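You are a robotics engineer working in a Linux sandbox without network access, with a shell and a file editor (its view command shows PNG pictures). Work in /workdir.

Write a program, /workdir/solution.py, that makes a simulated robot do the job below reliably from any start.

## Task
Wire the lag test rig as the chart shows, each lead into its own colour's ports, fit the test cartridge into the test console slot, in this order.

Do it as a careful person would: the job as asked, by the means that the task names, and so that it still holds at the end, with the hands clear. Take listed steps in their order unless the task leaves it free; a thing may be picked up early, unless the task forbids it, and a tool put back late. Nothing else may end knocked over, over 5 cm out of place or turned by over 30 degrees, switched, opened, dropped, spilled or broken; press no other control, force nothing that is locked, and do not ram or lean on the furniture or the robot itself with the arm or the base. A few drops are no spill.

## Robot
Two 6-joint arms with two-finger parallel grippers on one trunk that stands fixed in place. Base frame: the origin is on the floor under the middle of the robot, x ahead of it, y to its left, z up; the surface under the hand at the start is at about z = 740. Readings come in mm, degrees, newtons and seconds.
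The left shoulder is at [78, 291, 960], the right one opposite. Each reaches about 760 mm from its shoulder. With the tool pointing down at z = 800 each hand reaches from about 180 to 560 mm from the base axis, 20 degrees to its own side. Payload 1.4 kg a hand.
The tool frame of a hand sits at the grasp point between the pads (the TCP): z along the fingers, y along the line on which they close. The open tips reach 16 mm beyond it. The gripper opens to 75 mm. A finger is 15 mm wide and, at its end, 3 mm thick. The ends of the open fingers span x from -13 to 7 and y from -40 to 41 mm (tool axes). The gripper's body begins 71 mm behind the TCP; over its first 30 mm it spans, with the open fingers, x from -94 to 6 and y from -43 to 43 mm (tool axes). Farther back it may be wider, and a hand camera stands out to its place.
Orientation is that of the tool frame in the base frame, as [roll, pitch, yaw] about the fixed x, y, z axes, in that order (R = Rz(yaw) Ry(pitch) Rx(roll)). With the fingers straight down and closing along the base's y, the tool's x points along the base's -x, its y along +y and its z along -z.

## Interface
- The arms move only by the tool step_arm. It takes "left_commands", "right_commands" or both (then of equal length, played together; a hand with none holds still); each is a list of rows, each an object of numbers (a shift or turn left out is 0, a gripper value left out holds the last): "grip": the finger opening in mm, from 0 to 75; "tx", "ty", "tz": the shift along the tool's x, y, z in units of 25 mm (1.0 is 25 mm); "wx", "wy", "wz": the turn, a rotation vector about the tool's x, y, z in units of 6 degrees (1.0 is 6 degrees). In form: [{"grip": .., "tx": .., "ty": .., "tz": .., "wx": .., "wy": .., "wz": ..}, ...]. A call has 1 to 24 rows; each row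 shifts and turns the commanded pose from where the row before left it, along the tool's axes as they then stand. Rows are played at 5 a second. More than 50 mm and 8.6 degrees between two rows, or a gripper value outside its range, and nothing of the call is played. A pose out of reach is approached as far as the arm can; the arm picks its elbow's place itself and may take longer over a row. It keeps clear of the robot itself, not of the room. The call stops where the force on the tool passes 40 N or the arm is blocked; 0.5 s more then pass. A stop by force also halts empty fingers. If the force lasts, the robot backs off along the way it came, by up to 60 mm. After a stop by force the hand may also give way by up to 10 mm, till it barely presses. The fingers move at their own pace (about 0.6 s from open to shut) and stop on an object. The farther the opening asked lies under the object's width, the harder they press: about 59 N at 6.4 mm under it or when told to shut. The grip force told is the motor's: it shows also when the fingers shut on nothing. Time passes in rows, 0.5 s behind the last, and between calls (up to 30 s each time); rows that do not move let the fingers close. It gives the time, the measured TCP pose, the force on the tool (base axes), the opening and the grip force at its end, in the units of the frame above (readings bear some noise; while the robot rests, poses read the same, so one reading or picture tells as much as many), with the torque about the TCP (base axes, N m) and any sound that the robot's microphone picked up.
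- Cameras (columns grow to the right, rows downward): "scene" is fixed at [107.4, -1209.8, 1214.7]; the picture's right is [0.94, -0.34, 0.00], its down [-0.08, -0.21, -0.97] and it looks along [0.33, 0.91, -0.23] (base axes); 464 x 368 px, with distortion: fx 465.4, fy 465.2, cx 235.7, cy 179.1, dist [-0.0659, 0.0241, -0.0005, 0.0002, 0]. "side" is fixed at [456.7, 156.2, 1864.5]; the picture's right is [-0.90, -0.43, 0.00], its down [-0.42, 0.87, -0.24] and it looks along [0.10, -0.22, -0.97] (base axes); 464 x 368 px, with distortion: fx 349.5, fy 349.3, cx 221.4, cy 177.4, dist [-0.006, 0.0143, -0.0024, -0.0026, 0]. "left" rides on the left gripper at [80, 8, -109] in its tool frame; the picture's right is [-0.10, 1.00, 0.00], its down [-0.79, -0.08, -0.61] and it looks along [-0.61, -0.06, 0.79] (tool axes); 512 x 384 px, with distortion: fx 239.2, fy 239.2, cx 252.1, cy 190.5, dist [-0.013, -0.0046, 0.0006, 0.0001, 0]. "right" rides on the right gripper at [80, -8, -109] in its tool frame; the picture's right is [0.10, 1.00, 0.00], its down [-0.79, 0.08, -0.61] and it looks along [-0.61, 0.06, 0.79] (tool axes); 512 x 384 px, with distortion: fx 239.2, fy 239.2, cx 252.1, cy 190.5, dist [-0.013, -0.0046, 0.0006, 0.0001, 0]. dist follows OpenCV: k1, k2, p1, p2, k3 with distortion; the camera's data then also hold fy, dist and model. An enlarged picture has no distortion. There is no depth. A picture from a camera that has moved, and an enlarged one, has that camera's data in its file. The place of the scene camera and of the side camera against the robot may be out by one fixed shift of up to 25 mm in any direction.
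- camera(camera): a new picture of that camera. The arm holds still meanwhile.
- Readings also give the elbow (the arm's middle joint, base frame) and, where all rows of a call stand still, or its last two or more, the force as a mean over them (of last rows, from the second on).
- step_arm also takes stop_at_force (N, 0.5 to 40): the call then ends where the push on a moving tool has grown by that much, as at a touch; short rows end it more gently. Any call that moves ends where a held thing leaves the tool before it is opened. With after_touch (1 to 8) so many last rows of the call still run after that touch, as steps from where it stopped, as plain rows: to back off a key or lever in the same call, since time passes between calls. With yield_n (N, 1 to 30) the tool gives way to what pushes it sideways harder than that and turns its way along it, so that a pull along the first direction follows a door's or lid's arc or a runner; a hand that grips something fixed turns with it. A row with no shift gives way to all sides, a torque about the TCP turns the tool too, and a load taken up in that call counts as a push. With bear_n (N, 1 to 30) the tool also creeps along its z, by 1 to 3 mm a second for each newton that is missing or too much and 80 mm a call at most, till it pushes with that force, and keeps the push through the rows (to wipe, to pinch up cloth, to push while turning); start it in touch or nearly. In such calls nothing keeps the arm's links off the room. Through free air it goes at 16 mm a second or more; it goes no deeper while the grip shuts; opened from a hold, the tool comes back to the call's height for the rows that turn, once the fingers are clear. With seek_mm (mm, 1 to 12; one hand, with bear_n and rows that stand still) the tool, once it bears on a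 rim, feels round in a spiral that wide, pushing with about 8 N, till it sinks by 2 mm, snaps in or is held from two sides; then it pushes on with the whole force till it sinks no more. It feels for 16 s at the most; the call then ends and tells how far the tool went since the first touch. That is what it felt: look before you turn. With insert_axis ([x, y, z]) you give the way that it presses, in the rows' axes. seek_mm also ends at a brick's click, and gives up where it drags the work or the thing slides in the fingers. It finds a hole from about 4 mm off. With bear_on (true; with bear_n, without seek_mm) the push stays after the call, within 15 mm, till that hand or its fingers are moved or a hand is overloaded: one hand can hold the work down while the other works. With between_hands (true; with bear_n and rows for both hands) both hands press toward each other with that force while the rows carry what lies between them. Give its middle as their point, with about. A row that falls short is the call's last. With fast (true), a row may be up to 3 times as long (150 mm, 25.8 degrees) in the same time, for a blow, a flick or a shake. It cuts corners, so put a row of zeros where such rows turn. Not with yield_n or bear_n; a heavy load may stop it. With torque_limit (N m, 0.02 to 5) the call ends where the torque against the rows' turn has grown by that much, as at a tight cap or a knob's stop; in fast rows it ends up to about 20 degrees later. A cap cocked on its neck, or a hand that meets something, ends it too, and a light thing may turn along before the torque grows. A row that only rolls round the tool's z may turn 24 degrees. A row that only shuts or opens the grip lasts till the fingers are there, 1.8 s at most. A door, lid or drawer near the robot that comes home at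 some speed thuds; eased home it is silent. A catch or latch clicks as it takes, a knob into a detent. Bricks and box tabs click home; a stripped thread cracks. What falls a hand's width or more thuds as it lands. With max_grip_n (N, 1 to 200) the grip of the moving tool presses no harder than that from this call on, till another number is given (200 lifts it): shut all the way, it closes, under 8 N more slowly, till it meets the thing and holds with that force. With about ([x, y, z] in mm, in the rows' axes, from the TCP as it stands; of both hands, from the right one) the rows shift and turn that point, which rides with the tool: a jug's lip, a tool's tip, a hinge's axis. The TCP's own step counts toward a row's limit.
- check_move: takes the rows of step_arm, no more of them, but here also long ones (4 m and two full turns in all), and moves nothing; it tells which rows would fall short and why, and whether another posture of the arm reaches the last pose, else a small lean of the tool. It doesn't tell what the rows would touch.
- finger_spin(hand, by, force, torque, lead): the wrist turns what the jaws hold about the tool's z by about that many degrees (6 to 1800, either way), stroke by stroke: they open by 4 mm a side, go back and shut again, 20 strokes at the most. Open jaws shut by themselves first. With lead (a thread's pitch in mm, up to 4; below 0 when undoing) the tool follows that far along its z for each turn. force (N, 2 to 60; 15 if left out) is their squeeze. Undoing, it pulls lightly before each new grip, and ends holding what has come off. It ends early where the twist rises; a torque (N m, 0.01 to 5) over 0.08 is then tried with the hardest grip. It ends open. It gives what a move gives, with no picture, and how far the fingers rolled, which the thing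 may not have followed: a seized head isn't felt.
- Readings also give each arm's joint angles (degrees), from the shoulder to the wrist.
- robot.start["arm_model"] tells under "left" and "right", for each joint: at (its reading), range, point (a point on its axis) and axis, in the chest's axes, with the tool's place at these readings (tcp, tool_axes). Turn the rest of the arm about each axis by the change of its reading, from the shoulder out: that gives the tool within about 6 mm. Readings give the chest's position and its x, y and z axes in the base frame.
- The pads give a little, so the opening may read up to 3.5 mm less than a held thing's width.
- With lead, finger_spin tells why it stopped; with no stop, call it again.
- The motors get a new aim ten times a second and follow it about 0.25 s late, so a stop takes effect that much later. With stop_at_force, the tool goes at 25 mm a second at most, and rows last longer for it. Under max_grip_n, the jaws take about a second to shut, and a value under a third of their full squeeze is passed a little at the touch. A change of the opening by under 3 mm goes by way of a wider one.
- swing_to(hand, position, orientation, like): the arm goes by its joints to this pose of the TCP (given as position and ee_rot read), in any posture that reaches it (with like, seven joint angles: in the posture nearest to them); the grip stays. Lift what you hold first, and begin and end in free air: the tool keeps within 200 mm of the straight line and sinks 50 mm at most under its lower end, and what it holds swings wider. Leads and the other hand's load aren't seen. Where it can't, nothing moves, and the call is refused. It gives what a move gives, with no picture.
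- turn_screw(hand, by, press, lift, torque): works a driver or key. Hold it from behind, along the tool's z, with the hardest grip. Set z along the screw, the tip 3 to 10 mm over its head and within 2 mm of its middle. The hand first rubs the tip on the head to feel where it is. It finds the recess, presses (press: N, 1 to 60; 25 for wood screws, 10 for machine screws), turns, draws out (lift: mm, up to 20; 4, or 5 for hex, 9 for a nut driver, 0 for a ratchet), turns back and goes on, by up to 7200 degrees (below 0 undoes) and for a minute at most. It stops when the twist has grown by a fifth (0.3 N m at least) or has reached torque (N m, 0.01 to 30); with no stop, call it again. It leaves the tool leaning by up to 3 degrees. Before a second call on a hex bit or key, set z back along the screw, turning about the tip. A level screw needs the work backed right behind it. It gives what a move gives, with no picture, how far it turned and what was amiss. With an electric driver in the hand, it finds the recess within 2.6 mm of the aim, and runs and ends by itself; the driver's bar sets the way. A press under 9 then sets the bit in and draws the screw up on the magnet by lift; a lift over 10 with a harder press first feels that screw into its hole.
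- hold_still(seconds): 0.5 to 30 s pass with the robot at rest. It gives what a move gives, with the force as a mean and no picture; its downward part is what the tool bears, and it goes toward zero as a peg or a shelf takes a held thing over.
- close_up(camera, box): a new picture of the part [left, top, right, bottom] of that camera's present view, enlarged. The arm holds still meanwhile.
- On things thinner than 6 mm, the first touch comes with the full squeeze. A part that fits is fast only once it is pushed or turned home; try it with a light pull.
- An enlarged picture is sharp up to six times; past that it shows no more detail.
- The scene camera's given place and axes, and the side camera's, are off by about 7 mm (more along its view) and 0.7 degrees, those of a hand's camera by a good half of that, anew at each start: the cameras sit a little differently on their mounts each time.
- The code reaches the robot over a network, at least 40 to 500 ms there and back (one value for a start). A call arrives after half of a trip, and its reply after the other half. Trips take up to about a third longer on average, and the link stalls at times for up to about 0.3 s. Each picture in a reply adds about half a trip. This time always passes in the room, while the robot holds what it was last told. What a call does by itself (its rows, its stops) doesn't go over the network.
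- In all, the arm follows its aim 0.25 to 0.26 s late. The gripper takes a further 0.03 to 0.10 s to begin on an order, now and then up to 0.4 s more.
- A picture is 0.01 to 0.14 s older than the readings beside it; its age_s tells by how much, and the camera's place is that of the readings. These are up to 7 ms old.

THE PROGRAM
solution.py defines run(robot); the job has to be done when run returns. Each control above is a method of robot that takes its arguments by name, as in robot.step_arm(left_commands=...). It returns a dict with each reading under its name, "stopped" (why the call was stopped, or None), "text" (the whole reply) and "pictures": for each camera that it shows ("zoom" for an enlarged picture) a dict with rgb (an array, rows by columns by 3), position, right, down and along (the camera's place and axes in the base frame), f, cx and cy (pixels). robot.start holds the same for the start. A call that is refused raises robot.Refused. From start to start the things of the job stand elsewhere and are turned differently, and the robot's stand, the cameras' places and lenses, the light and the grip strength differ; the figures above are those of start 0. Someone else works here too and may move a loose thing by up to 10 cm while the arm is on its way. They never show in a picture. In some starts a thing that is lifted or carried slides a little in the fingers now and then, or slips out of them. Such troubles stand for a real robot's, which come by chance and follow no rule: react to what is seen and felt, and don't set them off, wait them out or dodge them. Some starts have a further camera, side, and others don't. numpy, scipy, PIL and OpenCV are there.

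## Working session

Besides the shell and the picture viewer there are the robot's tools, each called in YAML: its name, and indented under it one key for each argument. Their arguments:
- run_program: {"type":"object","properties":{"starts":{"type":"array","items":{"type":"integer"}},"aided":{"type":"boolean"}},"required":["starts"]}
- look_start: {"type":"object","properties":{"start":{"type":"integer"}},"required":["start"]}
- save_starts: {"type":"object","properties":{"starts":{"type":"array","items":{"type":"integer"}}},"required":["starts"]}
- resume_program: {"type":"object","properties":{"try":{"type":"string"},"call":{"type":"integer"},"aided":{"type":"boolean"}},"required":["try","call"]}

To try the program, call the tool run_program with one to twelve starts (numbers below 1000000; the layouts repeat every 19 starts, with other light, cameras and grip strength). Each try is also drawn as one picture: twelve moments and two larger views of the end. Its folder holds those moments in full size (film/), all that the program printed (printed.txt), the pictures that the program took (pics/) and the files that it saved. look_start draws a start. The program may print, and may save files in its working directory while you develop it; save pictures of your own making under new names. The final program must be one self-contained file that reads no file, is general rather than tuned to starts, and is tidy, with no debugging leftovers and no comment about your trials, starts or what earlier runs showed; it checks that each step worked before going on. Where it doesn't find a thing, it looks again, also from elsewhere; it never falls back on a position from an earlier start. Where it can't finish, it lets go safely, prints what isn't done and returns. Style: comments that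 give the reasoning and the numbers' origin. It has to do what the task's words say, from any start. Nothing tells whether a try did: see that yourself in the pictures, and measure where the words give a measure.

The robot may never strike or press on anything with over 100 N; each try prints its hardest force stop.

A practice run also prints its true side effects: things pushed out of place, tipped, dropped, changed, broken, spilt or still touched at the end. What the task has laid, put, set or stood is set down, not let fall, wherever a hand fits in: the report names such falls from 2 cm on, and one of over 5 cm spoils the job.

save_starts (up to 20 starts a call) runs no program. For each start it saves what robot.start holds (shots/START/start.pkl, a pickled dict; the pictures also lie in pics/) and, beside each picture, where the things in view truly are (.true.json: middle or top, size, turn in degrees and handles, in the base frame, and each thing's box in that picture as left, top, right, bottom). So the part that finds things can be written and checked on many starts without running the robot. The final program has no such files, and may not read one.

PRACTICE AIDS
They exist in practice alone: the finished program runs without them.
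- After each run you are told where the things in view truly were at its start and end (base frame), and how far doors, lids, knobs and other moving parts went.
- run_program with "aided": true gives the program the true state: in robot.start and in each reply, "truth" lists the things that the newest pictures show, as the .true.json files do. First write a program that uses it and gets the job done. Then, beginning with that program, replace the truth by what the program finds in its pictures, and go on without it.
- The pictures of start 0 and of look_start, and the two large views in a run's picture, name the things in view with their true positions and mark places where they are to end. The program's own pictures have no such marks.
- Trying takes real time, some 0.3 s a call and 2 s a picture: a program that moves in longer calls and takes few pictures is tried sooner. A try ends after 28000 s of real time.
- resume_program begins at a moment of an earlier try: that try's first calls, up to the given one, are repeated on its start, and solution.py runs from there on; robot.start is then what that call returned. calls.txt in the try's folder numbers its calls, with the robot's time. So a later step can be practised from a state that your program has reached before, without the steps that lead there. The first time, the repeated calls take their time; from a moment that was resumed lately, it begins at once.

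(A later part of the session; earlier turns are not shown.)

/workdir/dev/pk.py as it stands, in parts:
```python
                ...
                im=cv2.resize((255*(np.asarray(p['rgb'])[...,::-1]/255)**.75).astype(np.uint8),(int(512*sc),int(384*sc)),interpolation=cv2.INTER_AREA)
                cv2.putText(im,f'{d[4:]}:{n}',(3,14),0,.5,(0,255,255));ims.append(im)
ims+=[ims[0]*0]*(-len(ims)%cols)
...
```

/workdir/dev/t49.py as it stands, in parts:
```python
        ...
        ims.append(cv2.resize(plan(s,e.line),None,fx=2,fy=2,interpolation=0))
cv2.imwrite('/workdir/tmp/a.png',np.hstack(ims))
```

run_program:
  starts: [20007,20009,20011,20013,20016,20017,20018,20020,20021,20022,20008,20012]

```text
start 20007: the program ran to its end; ended at 1107 s after 685 calls; force stops 0; side effects: none; picture: runs/033_start20007/film.png
truly, at the start (base frame, mm): yellow lead middle [377.0, 153.0, 743.0]; yellow plug middle [491.0, 167.0, 746.0], turned -95.0 degrees; yellow plug middle [487.0, 121.0, 746.0], turned -95.0 degrees; white lead middle [371.0, 224.0, 743.0]; white plug middle [483.0, 251.0, 746.0], turned -88.0 degrees; white plug middle [484.0, 205.0, 746.0], turned -88.0 degrees; green lead middle [341.0, -64.0, 743.0]; green plug middle [452.0, -37.0, 746.0], turned -88.0 degrees; green plug middle [453.0, -83.0, 746.0], turned -88.0 degrees; blue lead middle [329.0, 40.0, 743.0]; blue plug middle [443.0, 50.0, 746.0], turned -96.0 degrees; blue plug middle [437.0, 5.0, 746.0], turned -96.0 degrees; red lead middle [289.0, -178.0, 743.0]; red plug middle [397.0, -139.0, 746.0], turned -82.0 degrees; red plug middle [403.0, -185.0, 746.0], turned -82.0 degrees; black lead middle [360.0, -364.0, 743.0]
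truly, at the end (base frame, mm): yellow lead middle [442.0, 208.0, 757.0]; yellow plug middle [548.0, 288.0, 770.0], turned -90.0 degrees; yellow plug middle [548.0, 153.0, 770.0], turned -89.0 degrees; white lead middle [441.0, 191.0, 756.0]; white plug middle [548.0, 252.0, 770.0], turned -90.0 degrees; white plug middle [548.0, 119.0, 770.0], turned -90.0 degrees; green lead middle [442.0, -6.0, 756.0]; green plug middle [548.0, 69.0, 770.0], turned -89.0 degrees; green plug middle [548.0, -69.0, 770.0], turned -91.0 degrees; blue lead middle [443.0, -20.0, 755.0]; blue plug middle [548.0, 35.0, 770.0], turned -91.0 degrees; blue plug middle [548.0, -103.0, 770.0], turned -90.0 degrees; red lead middle [441.0, -67.0, 757.0]; red plug middle [548.0, 1.0, 770.0], turned -89.0 degrees; red plug middle [548.0, -137.0, 770.0], turned -90.0 degrees; black lead middle [439.0, -261.0, 756.0]
next_plug: left arm: stopped in row 1 (left hand): the held thing left the tool; the commanded pose is now the measured one
All leads are wired and the cartridge is fitted.

start 20009: the program ran to its end; ended at 1174 s after 731 calls; force stops 0; side effects: none; picture: runs/033_start20009/film.png
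truly, at the start (base frame, mm): yellow lead middle [367.0, 194.0, 743.0]; yellow plug middle [479.0, 217.0, 746.0], turned -90.0 degrees; yellow plug middle [479.0, 171.0, 746.0], turned -90.0 degrees; white lead middle [403.0, 440.0, 738.0]; white plug middle [508.0, 393.0, 746.0], turned -126.0 degrees; white plug middle [480.0, 356.0, 746.0], turned -127.0 degrees; green lead middle [329.0, 43.0, 743.0]; green plug middle [443.0, 33.0, 746.0], turned -106.0 degrees; green plug middle [430.0, -11.0, 746.0], turned -106.0 degrees; blue lead middle [305.0, 133.0, 743.0]; blue plug middle [419.0, 130.0, 746.0], turned -103.0 degrees; blue plug middle [409.0, 85.0, 746.0], turned -103.0 degrees; red lead middle [357.0, -122.0, 744.0]; red plug middle [454.0, -65.0, 746.0], turned -71.0 degrees; red plug middle [469.0, -108.0, 746.0], turned -71.0 degrees; black lead middle [411.0, -368.0, 743.0]
truly, at the end (base frame, mm): yellow lead middle [443.0, 258.0, 756.0]; yellow plug middle [548.0, 338.0, 770.0], turned -90.0 degrees; yellow plug middle [548.0, 203.0, 770.0], turned -90.0 degrees; white lead middle [440.0, 240.0, 756.0]; white plug middle [548.0, 302.0, 770.0], turned -89.0 degrees; white plug middle [548.0, 169.0, 770.0], turned -90.0 degrees; green lead middle [442.0, 42.0, 755.0]; green plug middle [548.0, 119.0, 770.0], turned -90.0 degrees; green plug middle [548.0, -19.0, 770.0], turned -90.0 degrees; blue lead middle [441.0, 27.0, 759.0]; blue plug middle [548.0, 85.0, 770.0], turned -90.0 degrees; blue plug middle [547.0, -53.0, 770.0], turned -90.0 degrees; red lead middle [470.0, -59.0, 764.0]; red plug middle [548.0, 51.0, 770.0], turned -89.0 degrees; red plug middle [548.0, -87.0, 770.0], turned -88.0 degrees; black lead middle [440.0, -204.0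, 753.0]
next_plug: the fingers have shut beside the red lead, or on more than it
next_plug: the fingers have shut beside the red lead, or on more than it
All leads are wired and the cartridge is fitted.

start 20011: the program ran to its end; ended at 1445 s after 724 calls; force stops 0; side effects: none; picture: runs/033_start20011/film.png
truly, at the start (base frame, mm): yellow lead middle [345.0, 174.0, 743.0]; yellow plug middle [454.0, 208.0, 746.0], turned -85.0 degrees; yellow plug middle [458.0, 162.0, 746.0], turned -85.0 degrees; white lead middle [364.0, 293.0, 743.0]; white plug middle [480.0, 304.0, 746.0], turned -102.0 degrees; white plug middle [471.0, 259.0, 746.0], turned -102.0 degrees; green lead middle [355.0, -45.0, 744.0]; green plug middle [465.0, 8.0, 746.0], turned -69.0 degrees; green plug middle [463.0, -45.0, 746.0], turned -75.0 degrees; blue lead middle [367.0, 60.0, 743.0]; blue plug middle [464.0, 120.0, 746.0], turned -69.0 degrees; blue plug middle [480.0, 77.0, 746.0], turned -69.0 degrees; red lead middle [303.0, -114.0, 743.0]; red plug middle [396.0, -47.0, 746.0], turned -71.0 degrees; red plug middle [419.0, -99.0, 746.0], turned -69.0 degrees; black lead middle [403.0, -374.0, 743.0]
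truly, at the end (base frame, mm): yellow lead middle [442.0, 263.0, 757.0]; yellow plug middle [548.0, 338.0, 770.0], turned -90.0 degrees; yellow plug middle [548.0, 203.0, 770.0], turned -89.0 degrees; white lead middle [442.0, 245.0, 755.0]; white plug middle [548.0, 302.0, 770.0], turned -90.0 degrees; white plug middle [548.0, 169.0, 770.0], turned -90.0 degrees; green lead middle [442.0, 43.0, 757.0]; green plug middle [548.0, 119.0, 770.0], turned -89.0 degrees; green plug middle [548.0, -19.0, 770.0], turned -90.0 degrees; blue lead middle [441.0, 25.0, 755.0]; blue plug middle [547.0, 85.0, 770.0], turned -90.0 degrees; blue plug middle [548.0, -53.0, 770.0], turned -90.0 degrees; red lead middle [441.0, -16.0, 757.0]; red plug middle [548.0, 51.0, 770.0], turned -90.0 degrees; red plug middle [548.0, -87.0, 770.0], turned -91.0 degrees; black lead middle [439.0, -199.0, 757.0]
next_plug: the fingers have shut beside the green lead, or on more than it
All leads are wired and the cartridge is fitted.

start 20013: the program ran to its end; ended at 1303 s after 706 calls; force stops 0; side effects: none; picture: runs/033_start20013/film.png
truly, at the start (base frame, mm): yellow lead middle [351.0, 206.0, 744.0]; yellow plug middle [463.0, 223.0, 746.0], turned -92.0 degrees; yellow plug middle [463.0, 179.0, 746.0], turned -93.0 degrees; white lead middle [359.0, 258.0, 744.0]; white plug middle [468.0, 305.0, 746.0], turned -73.0 degrees; white plug middle [466.0, 266.0, 746.0], turned -70.0 degrees; green lead middle [321.0, 39.0, 743.0]; green plug middle [434.0, 25.0, 746.0], turned -109.0 degrees; green plug middle [420.0, -19.0, 746.0], turned -109.0 degrees; blue lead middle [406.0, 110.0, 743.0]; blue plug middle [518.0, 134.0, 746.0], turned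 -90.0 degrees; blue plug middle [518.0, 88.0, 746.0], turned -90.0 degrees; red lead middle [276.0, -112.0, 743.0]; red plug middle [387.0, -82.0, 746.0], turned -86.0 degrees; red plug middle [390.0, -127.0, 746.0], turned -86.0 degrees; black lead middle [293.0, -331.0, 743.0]
truly, at the end (base frame, mm): yellow lead middle [441.0, 275.0, 757.0]; yellow plug middle [548.0, 338.0, 770.0], turned -90.0 degrees; yellow plug middle [548.0, 203.0, 770.0], turned -90.0 degrees; white lead middle [452.0, 235.0, 760.0]; white plug middle [548.0, 302.0, 769.0], turned 90.0 degrees; white plug middle [548.0, 169.0, 770.0], turned 90.0 degrees; green lead middle [441.0, 44.0, 757.0]; green plug middle [548.0, 119.0, 770.0], turned -89.0 degrees; green plug middle [548.0, -19.0, 770.0], turned -90.0 degrees; blue lead middle [442.0, 28.0, 755.0]; blue plug middle [548.0, 85.0, 770.0], turned -90.0 degrees; blue plug middle [548.0, -53.0, 770.0], turned -90.0 degrees; red lead middle [441.0, -15.0, 757.0]; red plug middle [548.0, 51.0, 770.0], turned -90.0 degrees; red plug middle [548.0, -87.0, 770.0], turned -90.0 degrees; black lead middle [439.0, -211.0, 756.0]
All leads are wired and the cartridge is fitted.

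start 20016: the program ran to its end; ended at 1055 s after 701 calls; force stops 0; side effects: none; picture: runs/033_start20016/film.png
truly, at the start (base frame, mm): yellow lead middle [347.0, 239.0, 743.0]; yellow plug middle [456.0, 204.0, 746.0], turned -120.0 degrees; yellow plug middle [433.0, 164.0, 746.0], turned -120.0 degrees; white lead middle [395.0, 294.0, 743.0]; white plug middle [509.0, 299.0, 746.0], turned -99.0 degrees; white plug middle [502.0, 253.0, 746.0], turned -99.0 degrees; green lead middle [325.0, -26.0, 744.0]; green plug middle [429.0, 28.0, 746.0], turned -71.0 degrees; green plug middle [435.0, -15.0, 746.0], turned -75.0 degrees; blue lead middle [393.0, 135.0, 743.0]; blue plug middle [507.0, 136.0, 746.0], turned -101.0 degrees; blue plug middle [498.0, 91.0, 746.0], turned -101.0 degrees; red lead middle [388.0, -63.0, 743.0]; red plug middle [503.0, -59.0, 746.0], turned -95.0 degrees; red plug middle [495.0, -104.0, 746.0], turned -101.0 degrees; black lead middle [302.0, -328.0, 743.0]
truly, at the end (base frame, mm): yellow lead middle [441.0, 261.0, 757.0]; yellow plug middle [548.0, 338.0, 770.0], turned -90.0 degrees; yellow plug middle [548.0, 203.0, 770.0], turned -90.0 degrees; white lead middle [442.0, 245.0, 756.0]; white plug middle [548.0, 302.0, 770.0], turned -89.0 degrees; white plug middle [548.0, 169.0, 770.0], turned -90.0 degrees; green lead middle [442.0, 45.0, 757.0]; green plug middle [548.0, 119.0, 770.0], turned -90.0 degrees; green plug middle [548.0, -19.0, 770.0], turned -91.0 degrees; blue lead middle [441.0, 28.0, 758.0]; blue plug middle [547.0, 85.0, 770.0], turned -90.0 degrees; blue plug middle [547.0, -53.0, 770.0], turned -91.0 degrees; red lead middle [441.0, -19.0, 756.0]; red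 plug middle [548.0, 51.0, 770.0], turned -90.0 degrees; red plug middle [548.0, -87.0, 770.0], turned -90.0 degrees; black lead middle [439.0, -204.0, 756.0]
All leads are wired and the cartridge is fitted.

start 20017: the program ran to its end; ended at 1157 s after 757 calls; force stops 0; side effects: none; picture: runs/033_start20017/film.png
truly, at the start (base frame, mm): yellow lead middle [392.0, 116.0, 743.0]; yellow plug middle [495.0, 166.0, 746.0], turned -76.0 degrees; yellow plug middle [507.0, 121.0, 746.0], turned -76.0 degrees; white lead middle [373.0, 225.0, 743.0]; white plug middle [484.0, 253.0, 746.0], turned -88.0 degrees; white plug middle [486.0, 207.0, 746.0], turned -88.0 degrees; green lead middle [332.0, -35.0, 743.0]; green plug middle [444.0, -9.0, 746.0], turned -88.0 degrees; green plug middle [445.0, -55.0, 746.0], turned -88.0 degrees; blue lead middle [274.0, 151.0, 743.0]; blue plug middle [386.0, 177.0, 746.0], turned -88.0 degrees; blue plug middle [387.0, 130.0, 746.0], turned -90.0 degrees; red lead middle [359.0, -168.0, 743.0]; red plug middle [467.0, -129.0, 746.0], turned -82.0 degrees; red plug middle [474.0, -174.0, 746.0], turned -82.0 degrees; black lead middle [395.0, -426.0, 743.0]
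truly, at the end (base frame, mm): yellow lead middle [441.0, 209.0, 758.0]; yellow plug middle [548.0, 288.0, 770.0], turned -89.0 degrees; yellow plug middle [547.0, 153.0, 770.0], turned -90.0 degrees; white lead middle [441.0, 191.0, 756.0]; white plug middle [548.0, 252.0, 770.0], turned -91.0 degrees; white plug middle [548.0, 119.0, 770.0], turned -90.0 degrees; green lead middle [474.0, -34.0, 759.0]; green plug middle [548.0, 69.0, 770.0], turned -90.0 degrees; green plug middle [548.0, -69.0, 770.0], turned -91.0 degrees; blue lead middle [442.0, -33.0, 755.0]; blue plug middle [548.0, 35.0, 770.0], turned -90.0 degrees; blue plug middle [547.0, -103.0, 770.0], turned -90.0 degrees; red lead middle [441.0, -71.0, 755.0]; red plug middle [548.0, 1.0, 770.0], turned -90.0 degrees; red plug middle [548.0, -137.0, 770.0], turned -90.0 degrees; black lead middle [439.0, -248.0, 758.0]
All leads are wired and the cartridge is fitted.

start 20018: the program ran to its end; ended at 1031 s after 674 calls; force stops 0; side effects: none; picture: runs/033_start20018/film.png
truly, at the start (base frame, mm): yellow lead middle [315.0, 249.0, 743.0]; yellow plug middle [426.0, 278.0, 746.0], turned -87.0 degrees; yellow plug middle [429.0, 232.0, 746.0], turned -87.0 degrees; white lead middle [400.0, 300.0, 743.0]; white plug middle [496.0, 306.0, 746.0], turned -74.0 degrees; white plug middle [508.0, 261.0, 746.0], turned -74.0 degrees; green lead middle [274.0, 85.0, 743.0]; green plug middle [388.0, 90.0, 746.0], turned -99.0 degrees; green plug middle [381.0, 44.0, 746.0], turned -99.0 degrees; blue lead middle [344.0, 152.0, 743.0]; blue plug middle [457.0, 175.0, 746.0], turned -90.0 degrees; blue plug middle [456.0, 129.0, 746.0], turned -90.0 degrees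; red lead middle [383.0, -97.0, 743.0]; red plug middle [477.0, -32.0, 746.0], turned -67.0 degrees; red plug middle [495.0, -74.0, 746.0], turned -67.0 degrees; black lead middle [359.0, -290.0, 743.0]
truly, at the end (base frame, mm): yellow lead middle [441.0, 324.0, 755.0]; yellow plug middle [548.0, 388.0, 770.0], turned -90.0 degrees; yellow plug middle [548.0, 253.0, 770.0], turned -89.0 degrees; white lead middle [450.0, 310.0, 755.0]; white plug middle [548.0, 352.0, 770.0], turned -90.0 degrees; white plug middle [548.0, 219.0, 770.0], turned -90.0 degrees; green lead middle [443.0, 93.0, 756.0]; green plug middle [548.0, 169.0, 770.0], turned -89.0 degrees; green plug middle [548.0, 31.0, 770.0], turned -90.0 degrees; blue lead middle [442.0, 71.0, 757.0]; blue plug middle [548.0, 135.0, 770.0], turned -90.0 degrees; blue plug middle [548.0, -3.0, 770.0], turned -91.0 degrees; red lead middle [441.0, 32.0, 756.0]; red plug middle [548.0, 101.0, 770.0], turned -89.0 degrees; red plug middle [548.0, -37.0, 770.0], turned -90.0 degrees; black lead middle [439.0, -154.0, 756.0]
All leads are wired and the cartridge is fitted.

start 20020: the program ran to its end; ended at 1536 s after 864 calls; force stops 0; side effects: none; picture: runs/033_start20020/film.png
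truly, at the start (base frame, mm): yellow lead middle [378.0, 179.0, 745.0]; yellow plug middle [466.0, 258.0, 746.0], turned -60.0 degrees; yellow plug middle [490.0, 202.0, 746.0], turned -63.0 degrees; white lead middle [327.0, 363.0, 743.0]; white plug middle [441.0, 353.0, 746.0], turned -107.0 degrees; white plug middle [428.0, 309.0, 746.0], turned -107.0 degrees; green lead middle [348.0, 22.0, 743.0]; green plug middle [455.0, 63.0, 746.0], turned -80.0 degrees; green plug middle [462.0, 18.0, 746.0], turned -80.0 degrees; blue lead middle [403.0, 188.0, 745.0]; blue plug middle [514.0, 165.0, 747.0], turned 88.0 degrees; blue plug middle [466.0, 106.0, 746.0], turned 27.0 degrees; red lead middle [364.0, -105.0, 748.0]; red plug middle [454.0, -35.0, 746.0], turned -67.0 degrees; red plug middle [472.0, -77.0, 746.0], turned -67.0 degrees; black lead middle [372.0, -327.0, 743.0]
truly, at the end (base frame, mm): yellow lead middle [452.0, 295.0, 758.0]; yellow plug middle [548.0, 388.0, 770.0], turned -89.0 degrees; yellow plug middle [548.0, 253.0, 770.0], turned -90.0 degrees; white lead middle [460.0, 246.0, 758.0]; white plug middle [548.0, 352.0, 770.0], turned -89.0 degrees; white plug middle [548.0, 219.0, 770.0], turned -89.0 degrees; green lead middle [441.0, 100.0, 757.0]; green plug middle [548.0, 169.0, 770.0], turned -90.0 degrees; green plug middle [548.0, 31.0, 770.0], turned -89.0 degrees; blue lead middle [468.0, 102.0, 759.0]; blue plug middle [548.0, 135.0, 770.0], turned 90.0 degrees; blue plug middle [548.0, -2.0, 770.0], turned 89.0 degrees; red lead middle [441.0, 30.0, 757.0]; red plug middle [548.0, 101.0, 770.0], turned -90.0 degrees; red plug middle [548.0, -37.0, 770.0], turned -90.0 degrees; black lead middle [441.0, -170.0, 755.0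]
next_plug: another lead has come up with the plug
next_plug: the fingers have shut beside the white lead, or on more than it
All leads are wired and the cartridge is fitted.

start 20021: the program ran to its end; ended at 1244 s after 837 calls; force stops 0; side effects: none; picture: runs/033_start20021/film.png
truly, at the start (base frame, mm): yellow lead middle [326.0, 186.0, 743.0]; yellow plug middle [440.0, 195.0, 746.0], turned -97.0 degrees; yellow plug middle [434.0, 149.0, 746.0], turned -97.0 degrees; white lead middle [404.0, 306.0, 743.0]; white plug middle [507.0, 355.0, 746.0], turned -76.0 degrees; white plug middle [518.0, 310.0, 746.0], turned -76.0 degrees; green lead middle [320.0, 7.0, 743.0]; green plug middle [429.0, -3.0, 746.0], turned -105.0 degrees; green plug middle [430.0, -26.0, 746.0], turned -99.0 degrees; blue lead middle [378.0, 66.0, 743.0]; blue plug middle [489.0, 100.0, 746.0], turned -84.0 degrees; blue plug middle [491.0, 55.0, 746.0], turned -87.0 degrees; red lead middle [281.0, -121.0, 743.0]; red plug middle [385.0, -75.0, 746.0], turned -76.0 degrees; red plug middle [396.0, -120.0, 746.0], turned -77.0 degrees; black lead middle [404.0, -324.0, 743.0]
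truly, at the end (base frame, mm): yellow lead middle [442.0, 268.0, 757.0]; yellow plug middle [548.0, 338.0, 770.0], turned -90.0 degrees; yellow plug middle [548.0, 203.0, 770.0], turned -89.0 degrees; white lead middle [443.0, 243.0, 756.0]; white plug middle [548.0, 302.0, 770.0], turned -90.0 degrees; white plug middle [548.0, 169.0, 770.0], turned -90.0 degrees; green lead middle [442.0, 38.0, 758.0]; green plug middle [548.0, 119.0, 770.0], turned -90.0 degrees; green plug middle [548.0, -19.0, 770.0], turned -89.0 degrees; blue lead middle [441.0, 22.0, 756.0]; blue plug middle [548.0, 85.0, 770.0], turned -90.0 degrees; blue plug middle [548.0, -53.0, 770.0], turned -91.0 degrees; red lead middle [440.0, -16.0, 758.0]; red plug middle [548.0, 51.0, 770.0], turned -90.0 degrees; red plug middle [548.0, -87.0, 770.0], turned -90.0 degrees; black lead middle [443.0, -184.0, 759.0]
next_plug: another lead has come up with the plug
fit: the slot does not show under the cartridge
fit: the slot does not show under the cartridge
fit: the slot does not show under the cartridge
All leads are wired and the cartridge is fitted.

start 20022: the program ran to its end; ended at 932 s after 619 calls; force stops 0; side effects: none; picture: runs/033_start20022/film.png
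truly, at the start (base frame, mm): yellow lead middle [364.0, 214.0, 743.0]; yellow plug middle [473.0, 250.0, 746.0], turned -83.0 degrees; yellow plug middle [478.0, 204.0, 746.0], turned -83.0 degrees; white lead middle [385.0, 340.0, 743.0]; white plug middle [498.0, 355.0, 746.0], turned -94.0 degrees; white plug middle [495.0, 309.0, 746.0], turned -94.0 degrees; green lead middle [315.0, 45.0, 744.0]; green plug middle [421.0, 89.0, 746.0], turned -85.0 degrees; green plug middle [431.0, 33.0, 746.0], turned -80.0 degrees; blue lead middle [373.0, 145.0, 743.0]; blue plug middle [484.0, 172.0, 746.0], turned -88.0 degrees; blue plug middle [485.0, 126.0, 746.0], turned -88.0 degrees; red lead middle [395.0, 79.0, 743.0]; red plug middle [511.0, 79.0, 746.0], turned -104.0 degrees; red plug middle [498.0, 35.0, 746.0], turned -97.0 degrees; black lead middle [242.0, -293.0, 742.0]
truly, at the end (base frame, mm): yellow lead middle [442.0, 308.0, 758.0]; yellow plug middle [548.0, 388.0, 770.0], turned -90.0 degrees; yellow plug middle [548.0, 253.0, 770.0], turned -90.0 degrees; white lead middle [441.0, 291.0, 756.0]; white plug middle [548.0, 352.0, 769.0], turned -90.0 degrees; white plug middle [548.0, 219.0, 770.0], turned -90.0 degrees; green lead middle [442.0, 87.0, 756.0]; green plug middle [548.0, 169.0, 770.0], turned -89.0 degrees; green plug middle [548.0, 31.0, 770.0], turned -90.0 degrees; blue lead middle [441.0, 73.0, 757.0]; blue plug middle [548.0, 135.0, 770.0], turned -90.0 degrees; blue plug middle [548.0, -3.0, 770.0], turned -90.0 degrees; red lead middle [440.0, 34.0, 756.0]; red plug middle [547.0, 101.0, 770.0], turned -90.0 degrees; red plug middle [548.0, -37.0, 770.0], turned -90.0 degrees; black lead middle [439.0, -155.0, 757.0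]
All leads are wired and the cartridge is fitted.

start 20008: the program ran to its end; ended at 1027 s after 615 calls; force stops 0; side effects: none; picture: runs/033_start20008/film.png
truly, at the start (base frame, mm): yellow lead middle [363.0, 225.0, 743.0]; yellow plug middle [478.0, 224.0, 746.0], turned -102.0 degrees; yellow plug middle [468.0, 179.0, 746.0], turned -102.0 degrees; white lead middle [385.0, 330.0, 743.0]; white plug middle [482.0, 387.0, 746.0], turned -70.0 degrees; white plug middle [498.0, 344.0, 746.0], turned -70.0 degrees; green lead middle [308.0, 5.0, 745.0]; green plug middle [421.0, 25.0, 746.0], turned -84.0 degrees; green plug middle [418.0, -16.0, 746.0], turned -95.0 degrees; blue lead middle [390.0, 22.0, 744.0]; blue plug middle [488.0, 79.0, 746.0], turned -72.0 degrees; blue plug middle [505.0, 36.0, 746.0], turned -73.0 degrees; red lead middle [272.0, -57.0, 743.0]; red plug middle [384.0, -74.0, 746.0], turned -107.0 degrees; red plug middle [371.0, -115.0, 746.0], turned -110.0 degrees; black lead middle [252.0, -216.0, 743.0]
truly, at the end (base frame, mm): yellow lead middle [441.0, 268.0, 756.0]; yellow plug middle [548.0, 338.0, 770.0], turned -90.0 degrees; yellow plug middle [548.0, 203.0, 770.0], turned -90.0 degrees; white lead middle [443.0, 250.0, 754.0]; white plug middle [548.0, 302.0, 770.0], turned -90.0 degrees; white plug middle [548.0, 169.0, 770.0], turned -91.0 degrees; green lead middle [441.0, 51.0, 756.0]; green plug middle [548.0, 119.0, 770.0], turned -90.0 degrees; green plug middle [548.0, -19.0, 770.0], turned -90.0 degrees; blue lead middle [441.0, 13.0, 756.0]; blue plug middle [548.0, 85.0, 770.0], turned -90.0 degrees; blue plug middle [548.0, -53.0, 770.0], turned -90.0 degrees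; red lead middle [441.0, -15.0, 758.0]; red plug middle [548.0, 51.0, 770.0], turned -90.0 degrees; red plug middle [548.0, -87.0, 770.0], turned -90.0 degrees; black lead middle [439.0, -200.0, 757.0]
All leads are wired and the cartridge is fitted.

start 20012: the program ran to its end; ended at 974 s after 652 calls; force stops 0; side effects: none; picture: runs/033_start20012/film.png
truly, at the start (base frame, mm): yellow lead middle [334.0, 267.0, 743.0]; yellow plug middle [448.0, 274.0, 746.0], turned -98.0 degrees; yellow plug middle [441.0, 228.0, 746.0], turned -98.0 degrees; white lead middle [371.0, 330.0, 745.0]; white plug middle [440.0, 425.0, 746.0], turned -65.0 degrees; white plug middle [459.0, 383.0, 746.0], turned -65.0 degrees; green lead middle [331.0, 36.0, 744.0]; green plug middle [430.0, 83.0, 746.0], turned -79.0 degrees; green plug middle [448.0, 45.0, 746.0], turned -77.0 degrees; blue lead middle [324.0, 176.0, 743.0]; blue plug middle [439.0, 172.0, 746.0], turned -104.0 degrees; blue plug middle [428.0, 127.0, 746.0], turned -104.0 degrees; red lead middle [350.0, 22.0, 745.0]; red plug middle [460.0, -10.0, 746.0], turned -115.0 degrees; red plug middle [442.0, -46.0, 746.0], turned -118.0 degrees; black lead middle [350.0, -284.0, 743.0]
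truly, at the end (base frame, mm): yellow lead middle [393.0, 305.0, 756.0]; yellow plug middle [498.0, 388.0, 770.0], turned -89.0 degrees; yellow plug middle [498.0, 253.0, 770.0], turned -89.0 degrees; white lead middle [392.0, 287.0, 752.0]; white plug middle [498.0, 352.0, 770.0], turned -90.0 degrees; white plug middle [498.0, 219.0, 770.0], turned -91.0 degrees; green lead middle [392.0, 89.0, 755.0]; green plug middle [498.0, 169.0, 770.0], turned -89.0 degrees; green plug middle [498.0, 31.0, 770.0], turned -90.0 degrees; blue lead middle [392.0, 76.0, 757.0]; blue plug middle [498.0, 135.0, 770.0], turned -89.0 degrees; blue plug middle [498.0, -3.0, 770.0], turned -90.0 degrees; red lead middle [392.0, 24.0, 756.0]; red plug middle [498.0, 101.0, 770.0], turned -90.0 degrees; red plug middle [498.0, -37.0, 770.0], turned -90.0 degrees; black lead middle [391.0, -170.0, 755.0]
All leads are wired and the cartridge is fitted.
```

```bash
cd /workdir; ls runs/033_start20021; ls runs/033_start20021/pics | wc -l; ls runs/033_start20021/pics | tail -64 | tr '\n' ' '; echo; tail -100 runs/033_start20021/calls.txt | grep -c close_up; for d in runs/033_*; do ls $d/pics/*.png | wc -l; done
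```

```text
calls.txt
film
film.png
pics
printed.txt
solution.py
406
759_zoom.json 759_zoom.png 761_zoom.json 761_zoom.png 763_zoom.json 763_zoom.png 765_zoom.json 765_zoom.png 768_zoom.json 768_zoom.png 770_zoom.json 770_zoom.png 772_zoom.json 772_zoom.png 774_zoom.json 774_zoom.png 777_zoom.json 777_zoom.png 779_zoom.json 779_zoom.png 782_zoom.json 782_zoom.png 788_zoom.json 788_zoom.png 791_zoom.json 791_zoom.png 800_zoom.json 800_zoom.png 805_zoom.json 805_zoom.png 811_zoom.json 811_zoom.png 814_zoom.json 814_zoom.png 820_zoom.json 820_zoom.png 823_zoom.json 823_zoom.png 828_zoom.json 828_zoom.png 834_zoom.json 834_zoom.png 837_zoom.json 837_zoom.png 842_zoom.json 842_zoom.png 845_zoom.json 845_zoom.png 850_zoom.json 850_zoom.png 857_zoom.json 857_zoom.png 860_zoom.json 860_zoom.png 868_zoom.json 868_zoom.png 871_zoom.json 871_zoom.png 880_zoom.json 880_zoom.png 889_zoom.json 889_zoom.png 898_zoom.json 898_zoom.png 
19
169
152
173
172
162
172
172
173
162
201
203
155
```

```bash
cd /workdir && cat > dev/pf.py <<'EOF'
"""pf.py cols scale RUN_start:a-b ... (from pics/)"""
import sys,cv2,numpy as np,glob,os
cols,sc=int(sys.argv[1]),float(sys.argv[2]);ims=[]
for a in sys.argv[3:]:
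    d,ns=a.split(':');lo,hi=map(int,ns.split('-'))
    fs=sorted(glob.glob(f'/workdir/runs/{d.replace("_","_start")}/pics/*.png'),key=lambda f:int(os.path.basename(f).split('_')[0]))
    for f in fs:
        n=int(os.path.basename(f).split('_')[0])
        if lo<=n<=hi:
            im=cv2.resize((255*(cv2.imread(f)/255)**.75).astype(np.uint8),(int(512*sc),int(384*sc)),interpolation=cv2.INTER_AREA)
            cv2.putText(im,f'{d[4:]}:{n}',(3,14),0,.5,(0,255,255));ims.append(im)
ims+=[ims[0]*0]*(-len(ims)%cols)
cv2.imwrite('/workdir/tmp/a.png',np.vstack([np.hstack(ims[i:i+cols]) for i in range(0,len(ims),cols)]))
EOF
python3 dev/pf.py 5 0.56 033_20021:780-900; ls runs/033_start20007/pics runs/033_start20007; cat runs/033_start20021/pics/800_zoom.json; for d in runs/033_*; do ls $d/pics/*.png | sort -V | tail -1; done
```

```text
runs/033_start20007:
calls.txt
film
film.png
pics
printed.txt
solution.py

runs/033_start20007/pics:
000_left.json
000_left.png
000_right.json
000_right.png
000_scene.json
000_scene.png
000_side.json
000_side.png
003_right.json
003_right.png
006_right.json
006_right.png
009_right.json
009_right.png
011_right.json
011_right.png
014_right.json
014_right.png
016_right.json
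016_right.png
019_right.json
019_right.png
021_zoom.json
021_zoom.png
024_zoom.json
024_zoom.png
026_zoom.json
026_zoom.png
030_left.json
030_left.png
033_left.json
033_left.png
035_left.json
035_left.png
038_left.json
038_left.png
040_left.json
040_left.png
043_left.json
043_left.png
045_left.json
045_left.png
048_zoom.json
048_zoom.png
050_zoom.json
050_zoom.png
053_zoom.json
053_zoom.png
055_zoom.json
055_zoom.png
058_zoom.json
058_zoom.png
062_zoom.json
062_zoom.png
068_zoom.json
068_zoom.png
071_zoom.json
071_zoom.png
078_zoom.json
078_zoom.png
081_zoom.json
081_zoom.png
083_zoom.json
083_zoom.png
085_zoom.json
085_zoom.png
089_zoom.json
089_zoom.png
096_zoom.json
096_zoom.png
102_zoom.json
102_zoom.png
114_zoom.json
114_zoom.png
116_zoom.json
116_zoom.png
119_zoom.json
119_zoom.png
122_zoom.json
122_zoom.png
128_zoom.json
128_zoom.png
131_zoom.json
131_zoom.png
147_zoom.json
147_zoom.png
149_zoom.json
149_zoom.png
151_zoom.json
151_zoom.png
155_zoom.json
155_zoom.png
160_zoom.json
160_zoom.png
166_zoom.json
166_zoom.png
172_zoom.json
172_zoom.png
182_zoom.json
182_zoom.png
185_zoom.json
185_zoom.png
187_zoom.json
187_zoom.png
190_zoom.json
190_zoom.png
196_zoom.json
196_zoom.png
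199_zoom.json
199_zoom.png
213_zoom.json
213_zoom.png
215_zoom.json
215_zoom.png
217_zoom.json
217_zoom.png
220_zoom.json
220_zoom.png
226_zoom.json
226_zoom.png
231_zoom.json
231_zoom.png
244_zoom.json
244_zoom.png
246_zoom.json
246_zoom.png
249_zoom.json
249_zoom.png
252_zoom.json
252_zoom.png
258_zoom.json
258_zoom.png
263_zoom.json
263_zoom.png
266_zoom.json
266_zoom.png
279_zoom.json
279_zoom.png
281_zoom.json
281_zoom.png
283_zoom.json
283_zoom.png
286_zoom.json
286_zoom.png
292_zoom.json
292_zoom.png
296_zoom.json
296_zoom.png
302_zoom.json
302_zoom.png
317_zoom.json
317_zoom.png
319_zoom.json
319_zoom.png
322_zoom.json
322_zoom.png
325_zoom.json
325_zoom.png
330_zoom.json
330_zoom.png
334_zoom.json
334_zoom.png
346_zoom.json
346_zoom.png
348_zoom.json
348_zoom.png
350_zoom.json
350_zoom.png
354_zoom.json
354_zoom.png
359_zoom.json
359_zoom.png
364_zoom.json
364_zoom.png
376_zoom.json
376_zoom.png
378_zoom.json
378_zoom.png
380_zoom.json
380_zoom.png
383_zoom.json
383_zoom.png
389_zoom.json
389_zoom.png
397_zoom.json
397_zoom.png
399_zoom.json
399_zoom.png
401_zoom.json
401_zoom.png
404_zoom.json
404_zoom.png
405_zoom.json
405_zoom.png
413_zoom.json
413_zoom.png
420_zoom.json
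420_zoom.png
422_zoom.json
422_zoom.png
424_zoom.json
424_zoom.png
429_zoom.json
429_zoom.png
430_zoom.json
430_zoom.png
437_zoom.json
437_zoom.png
445_zoom.json
445_zoom.png
448_zoom.json
448_zoom.png
450_zoom.json
450_zoom.png
453_zoom.json
453_zoom.png
458_zoom.json
458_zoom.png
462_zoom.json
462_zoom.png
476_zoom.json
476_zoom.png
478_zoom.json
478_zoom.png
480_zoom.json
480_zoom.png
484_zoom.json
484_zoom.png
488_zoom.json
488_zoom.png
496_zoom.json
496_zoom.png
498_zoom.json
498_zoom.png
500_zoom.json
500_zoom.png
506_zoom.json
506_zoom.png
512_zoom.json
512_zoom.png
518_zoom.json
518_zoom.png
532_zoom.json
532_zoom.png
534_zoom.json
534_zoom.png
536_zoom.json
536_zoom.png
540_zoom.json
540_zoom.png
546_zoom.json
546_zoom.png
554_zoom.json
554_zoom.png
557_zoom.json
557_zoom.png
568_zoom.json
568_zoom.png
570_zoom.json
570_zoom.png
572_zoom.json
572_zoom.png
575_zoom.json
575_zoom.png
580_zoom.json
580_zoom.png
587_zoom.json
587_zoom.png
597_zoom.json
597_zoom.png
602_zoom.json
602_zoom.png
616_zoom.json
616_zoom.png
618_zoom.json
618_zoom.png
620_zoom.json
620_zoom.png
623_zoom.json
623_zoom.png
630_zoom.json
630_zoom.png
637_zoom.json
637_zoom.png
645_zoom.json
645_zoom.png
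647_zoom.json
647_zoom.png
649_zoom.json
649_zoom.png
652_zoom.json
652_zoom.png
657_zoom.json
657_zoom.png
662_zoom.json
662_zoom.png
671_zoom.json
671_zoom.png
673_zoom.json
673_zoom.png
675_zoom.json
675_zoom.png
677_zoom.json
677_zoom.png
679_zoom.json
679_zoom.png
681_zoom.json
681_zoom.png
684_zoom.json
684_zoom.png
686_zoom.json
686_zoom.png
688_zoom.json
688_zoom.png
690_zoom.json
690_zoom.png
692_zoom.json
692_zoom.png
695_zoom.json
695_zoom.png
698_zoom.json
698_zoom.png
703_zoom.json
703_zoom.png
706_zoom.json
706_zoom.png
715_zoom.json
715_zoom.png
717_zoom.json
717_zoom.png
720_zoom.json
720_zoom.png
725_zoom.json
725_zoom.png
735_zoom.json
735_zoom.png
743_zoom.json
743_zoom.png
{"position": [592.8, 401.3, 978.6], "right": [0.9784, -0.0983, 0.182], "down": [-0.187, -0.7969, 0.5745], "along": [0.0885, -0.5961, -0.798], "f": 710.5, "cx": 263.8, "cy": 405.9, "age_s": 0.027}runs/033_start20007/pics/743_zoom.png
runs/033_start20008/pics/670_zoom.png
runs/033_start20009/pics/789_zoom.png
runs/033_start20011/pics/785_zoom.png
runs/033_start20012/pics/707_zoom.png
runs/033_start20013/pics/764_zoom.png
runs/033_start20016/pics/759_zoom.png
runs/033_start20017/pics/815_zoom.png
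runs/033_start20018/pics/731_zoom.png
runs/033_start20020/pics/927_zoom.png
runs/033_start20021/pics/898_zoom.png
runs/033_start20022/pics/673_zoom.png
```

View /workdir/tmp/a.png

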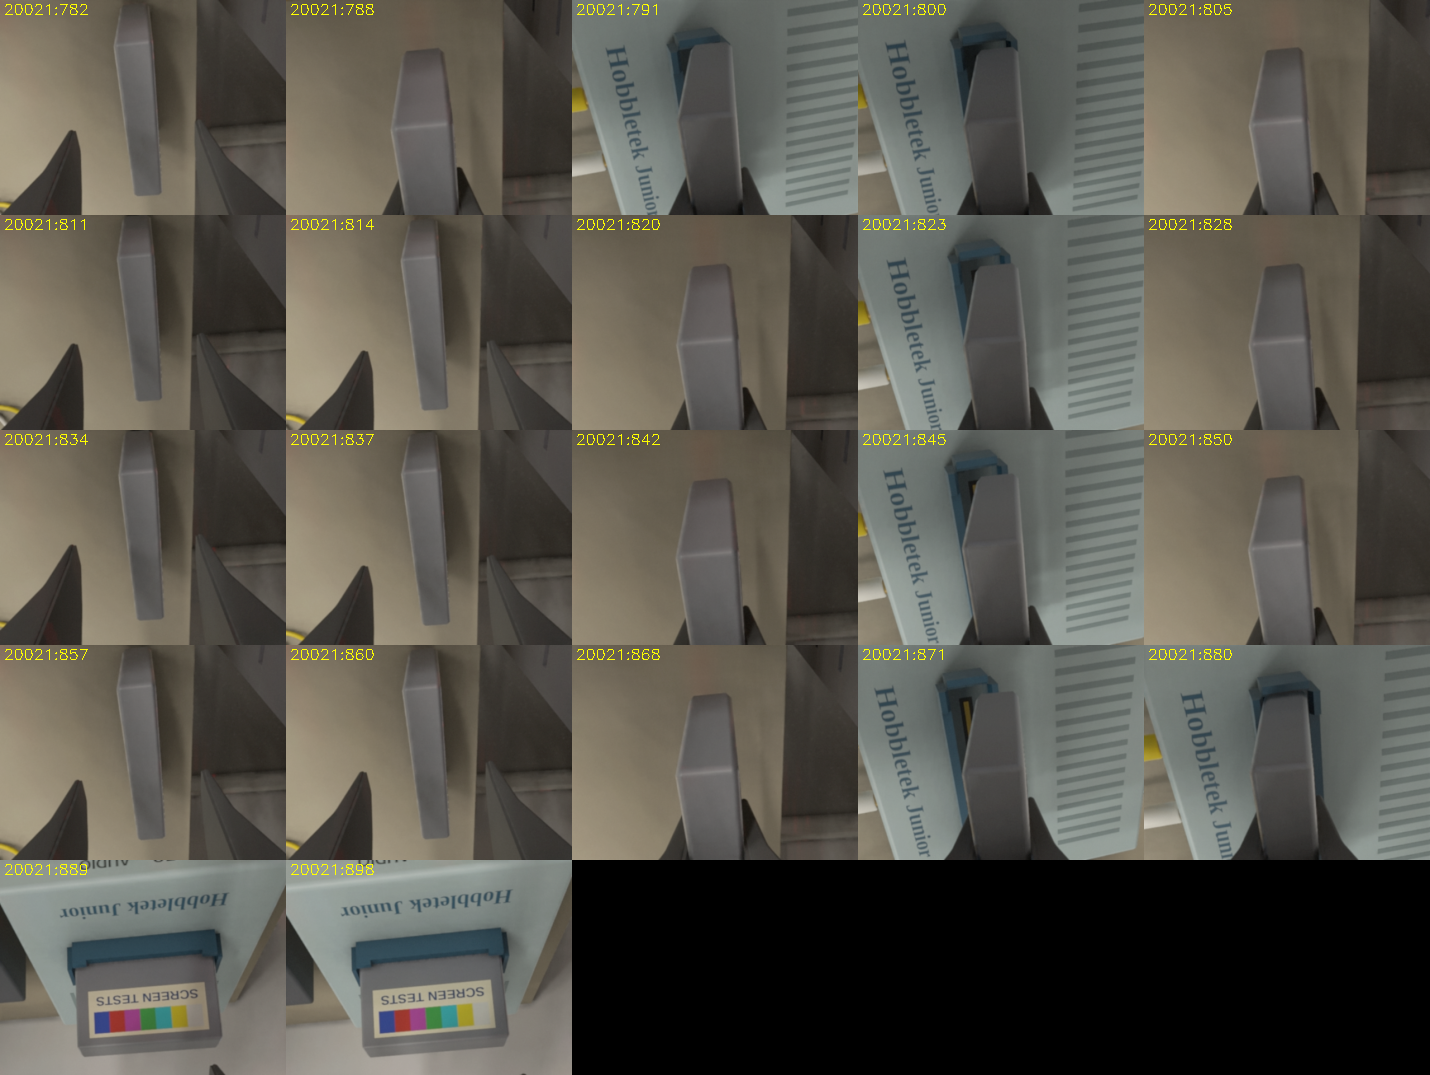

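```bash
cd /workdir && cat dev/pf.py && ls -d runs/033* 2>/dev/null | head -20; ls; cmp solution.py final_v1.py && echo same
```

```text
"""pf.py cols scale RUN_start:a-b ... (from pics/)"""
import sys,cv2,numpy as np,glob,os
cols,sc=int(sys.argv[1]),float(sys.argv[2]);ims=[]
for a in sys.argv[3:]:
    d,ns=a.split(':');lo,hi=map(int,ns.split('-'))
    fs=sorted(glob.glob(f'/workdir/runs/{d.replace("_","_start")}/pics/*.png'),key=lambda f:int(os.path.basename(f).split('_')[0]))
    for f in fs:
        n=int(os.path.basename(f).split('_')[0])
        if lo<=n<=hi:
            im=cv2.resize((255*(cv2.imread(f)/255)**.75).astype(np.uint8),(int(512*sc),int(384*sc)),interpolation=cv2.INTER_AREA)
            cv2.putText(im,f'{d[4:]}:{n}',(3,14),0,.5,(0,255,255));ims.append(im)
ims+=[ims[0]*0]*(-len(ims)%cols)
cv2.imwrite('/workdir/tmp/a.png',np.vstack([np.hstack(ims[i:i+cols]) for i in range(0,len(ims),cols)]))
runs/033_start20007
runs/033_start20008
runs/033_start20009
runs/033_start20011
runs/033_start20012
runs/033_start20013
runs/033_start20016
runs/033_start20017
runs/033_start20018
runs/033_start20020
runs/033_start20021
runs/033_start20022
build.py
dev
ed.py
fails.sh
final_v1.py
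mont.py
pics
pushes.py
runs
seg.sh
shots
sm.sh
solution.py
src
src_v1
src_v2
src_v3
src_v4
src_v5
start0
tmp
touches.py
same
```

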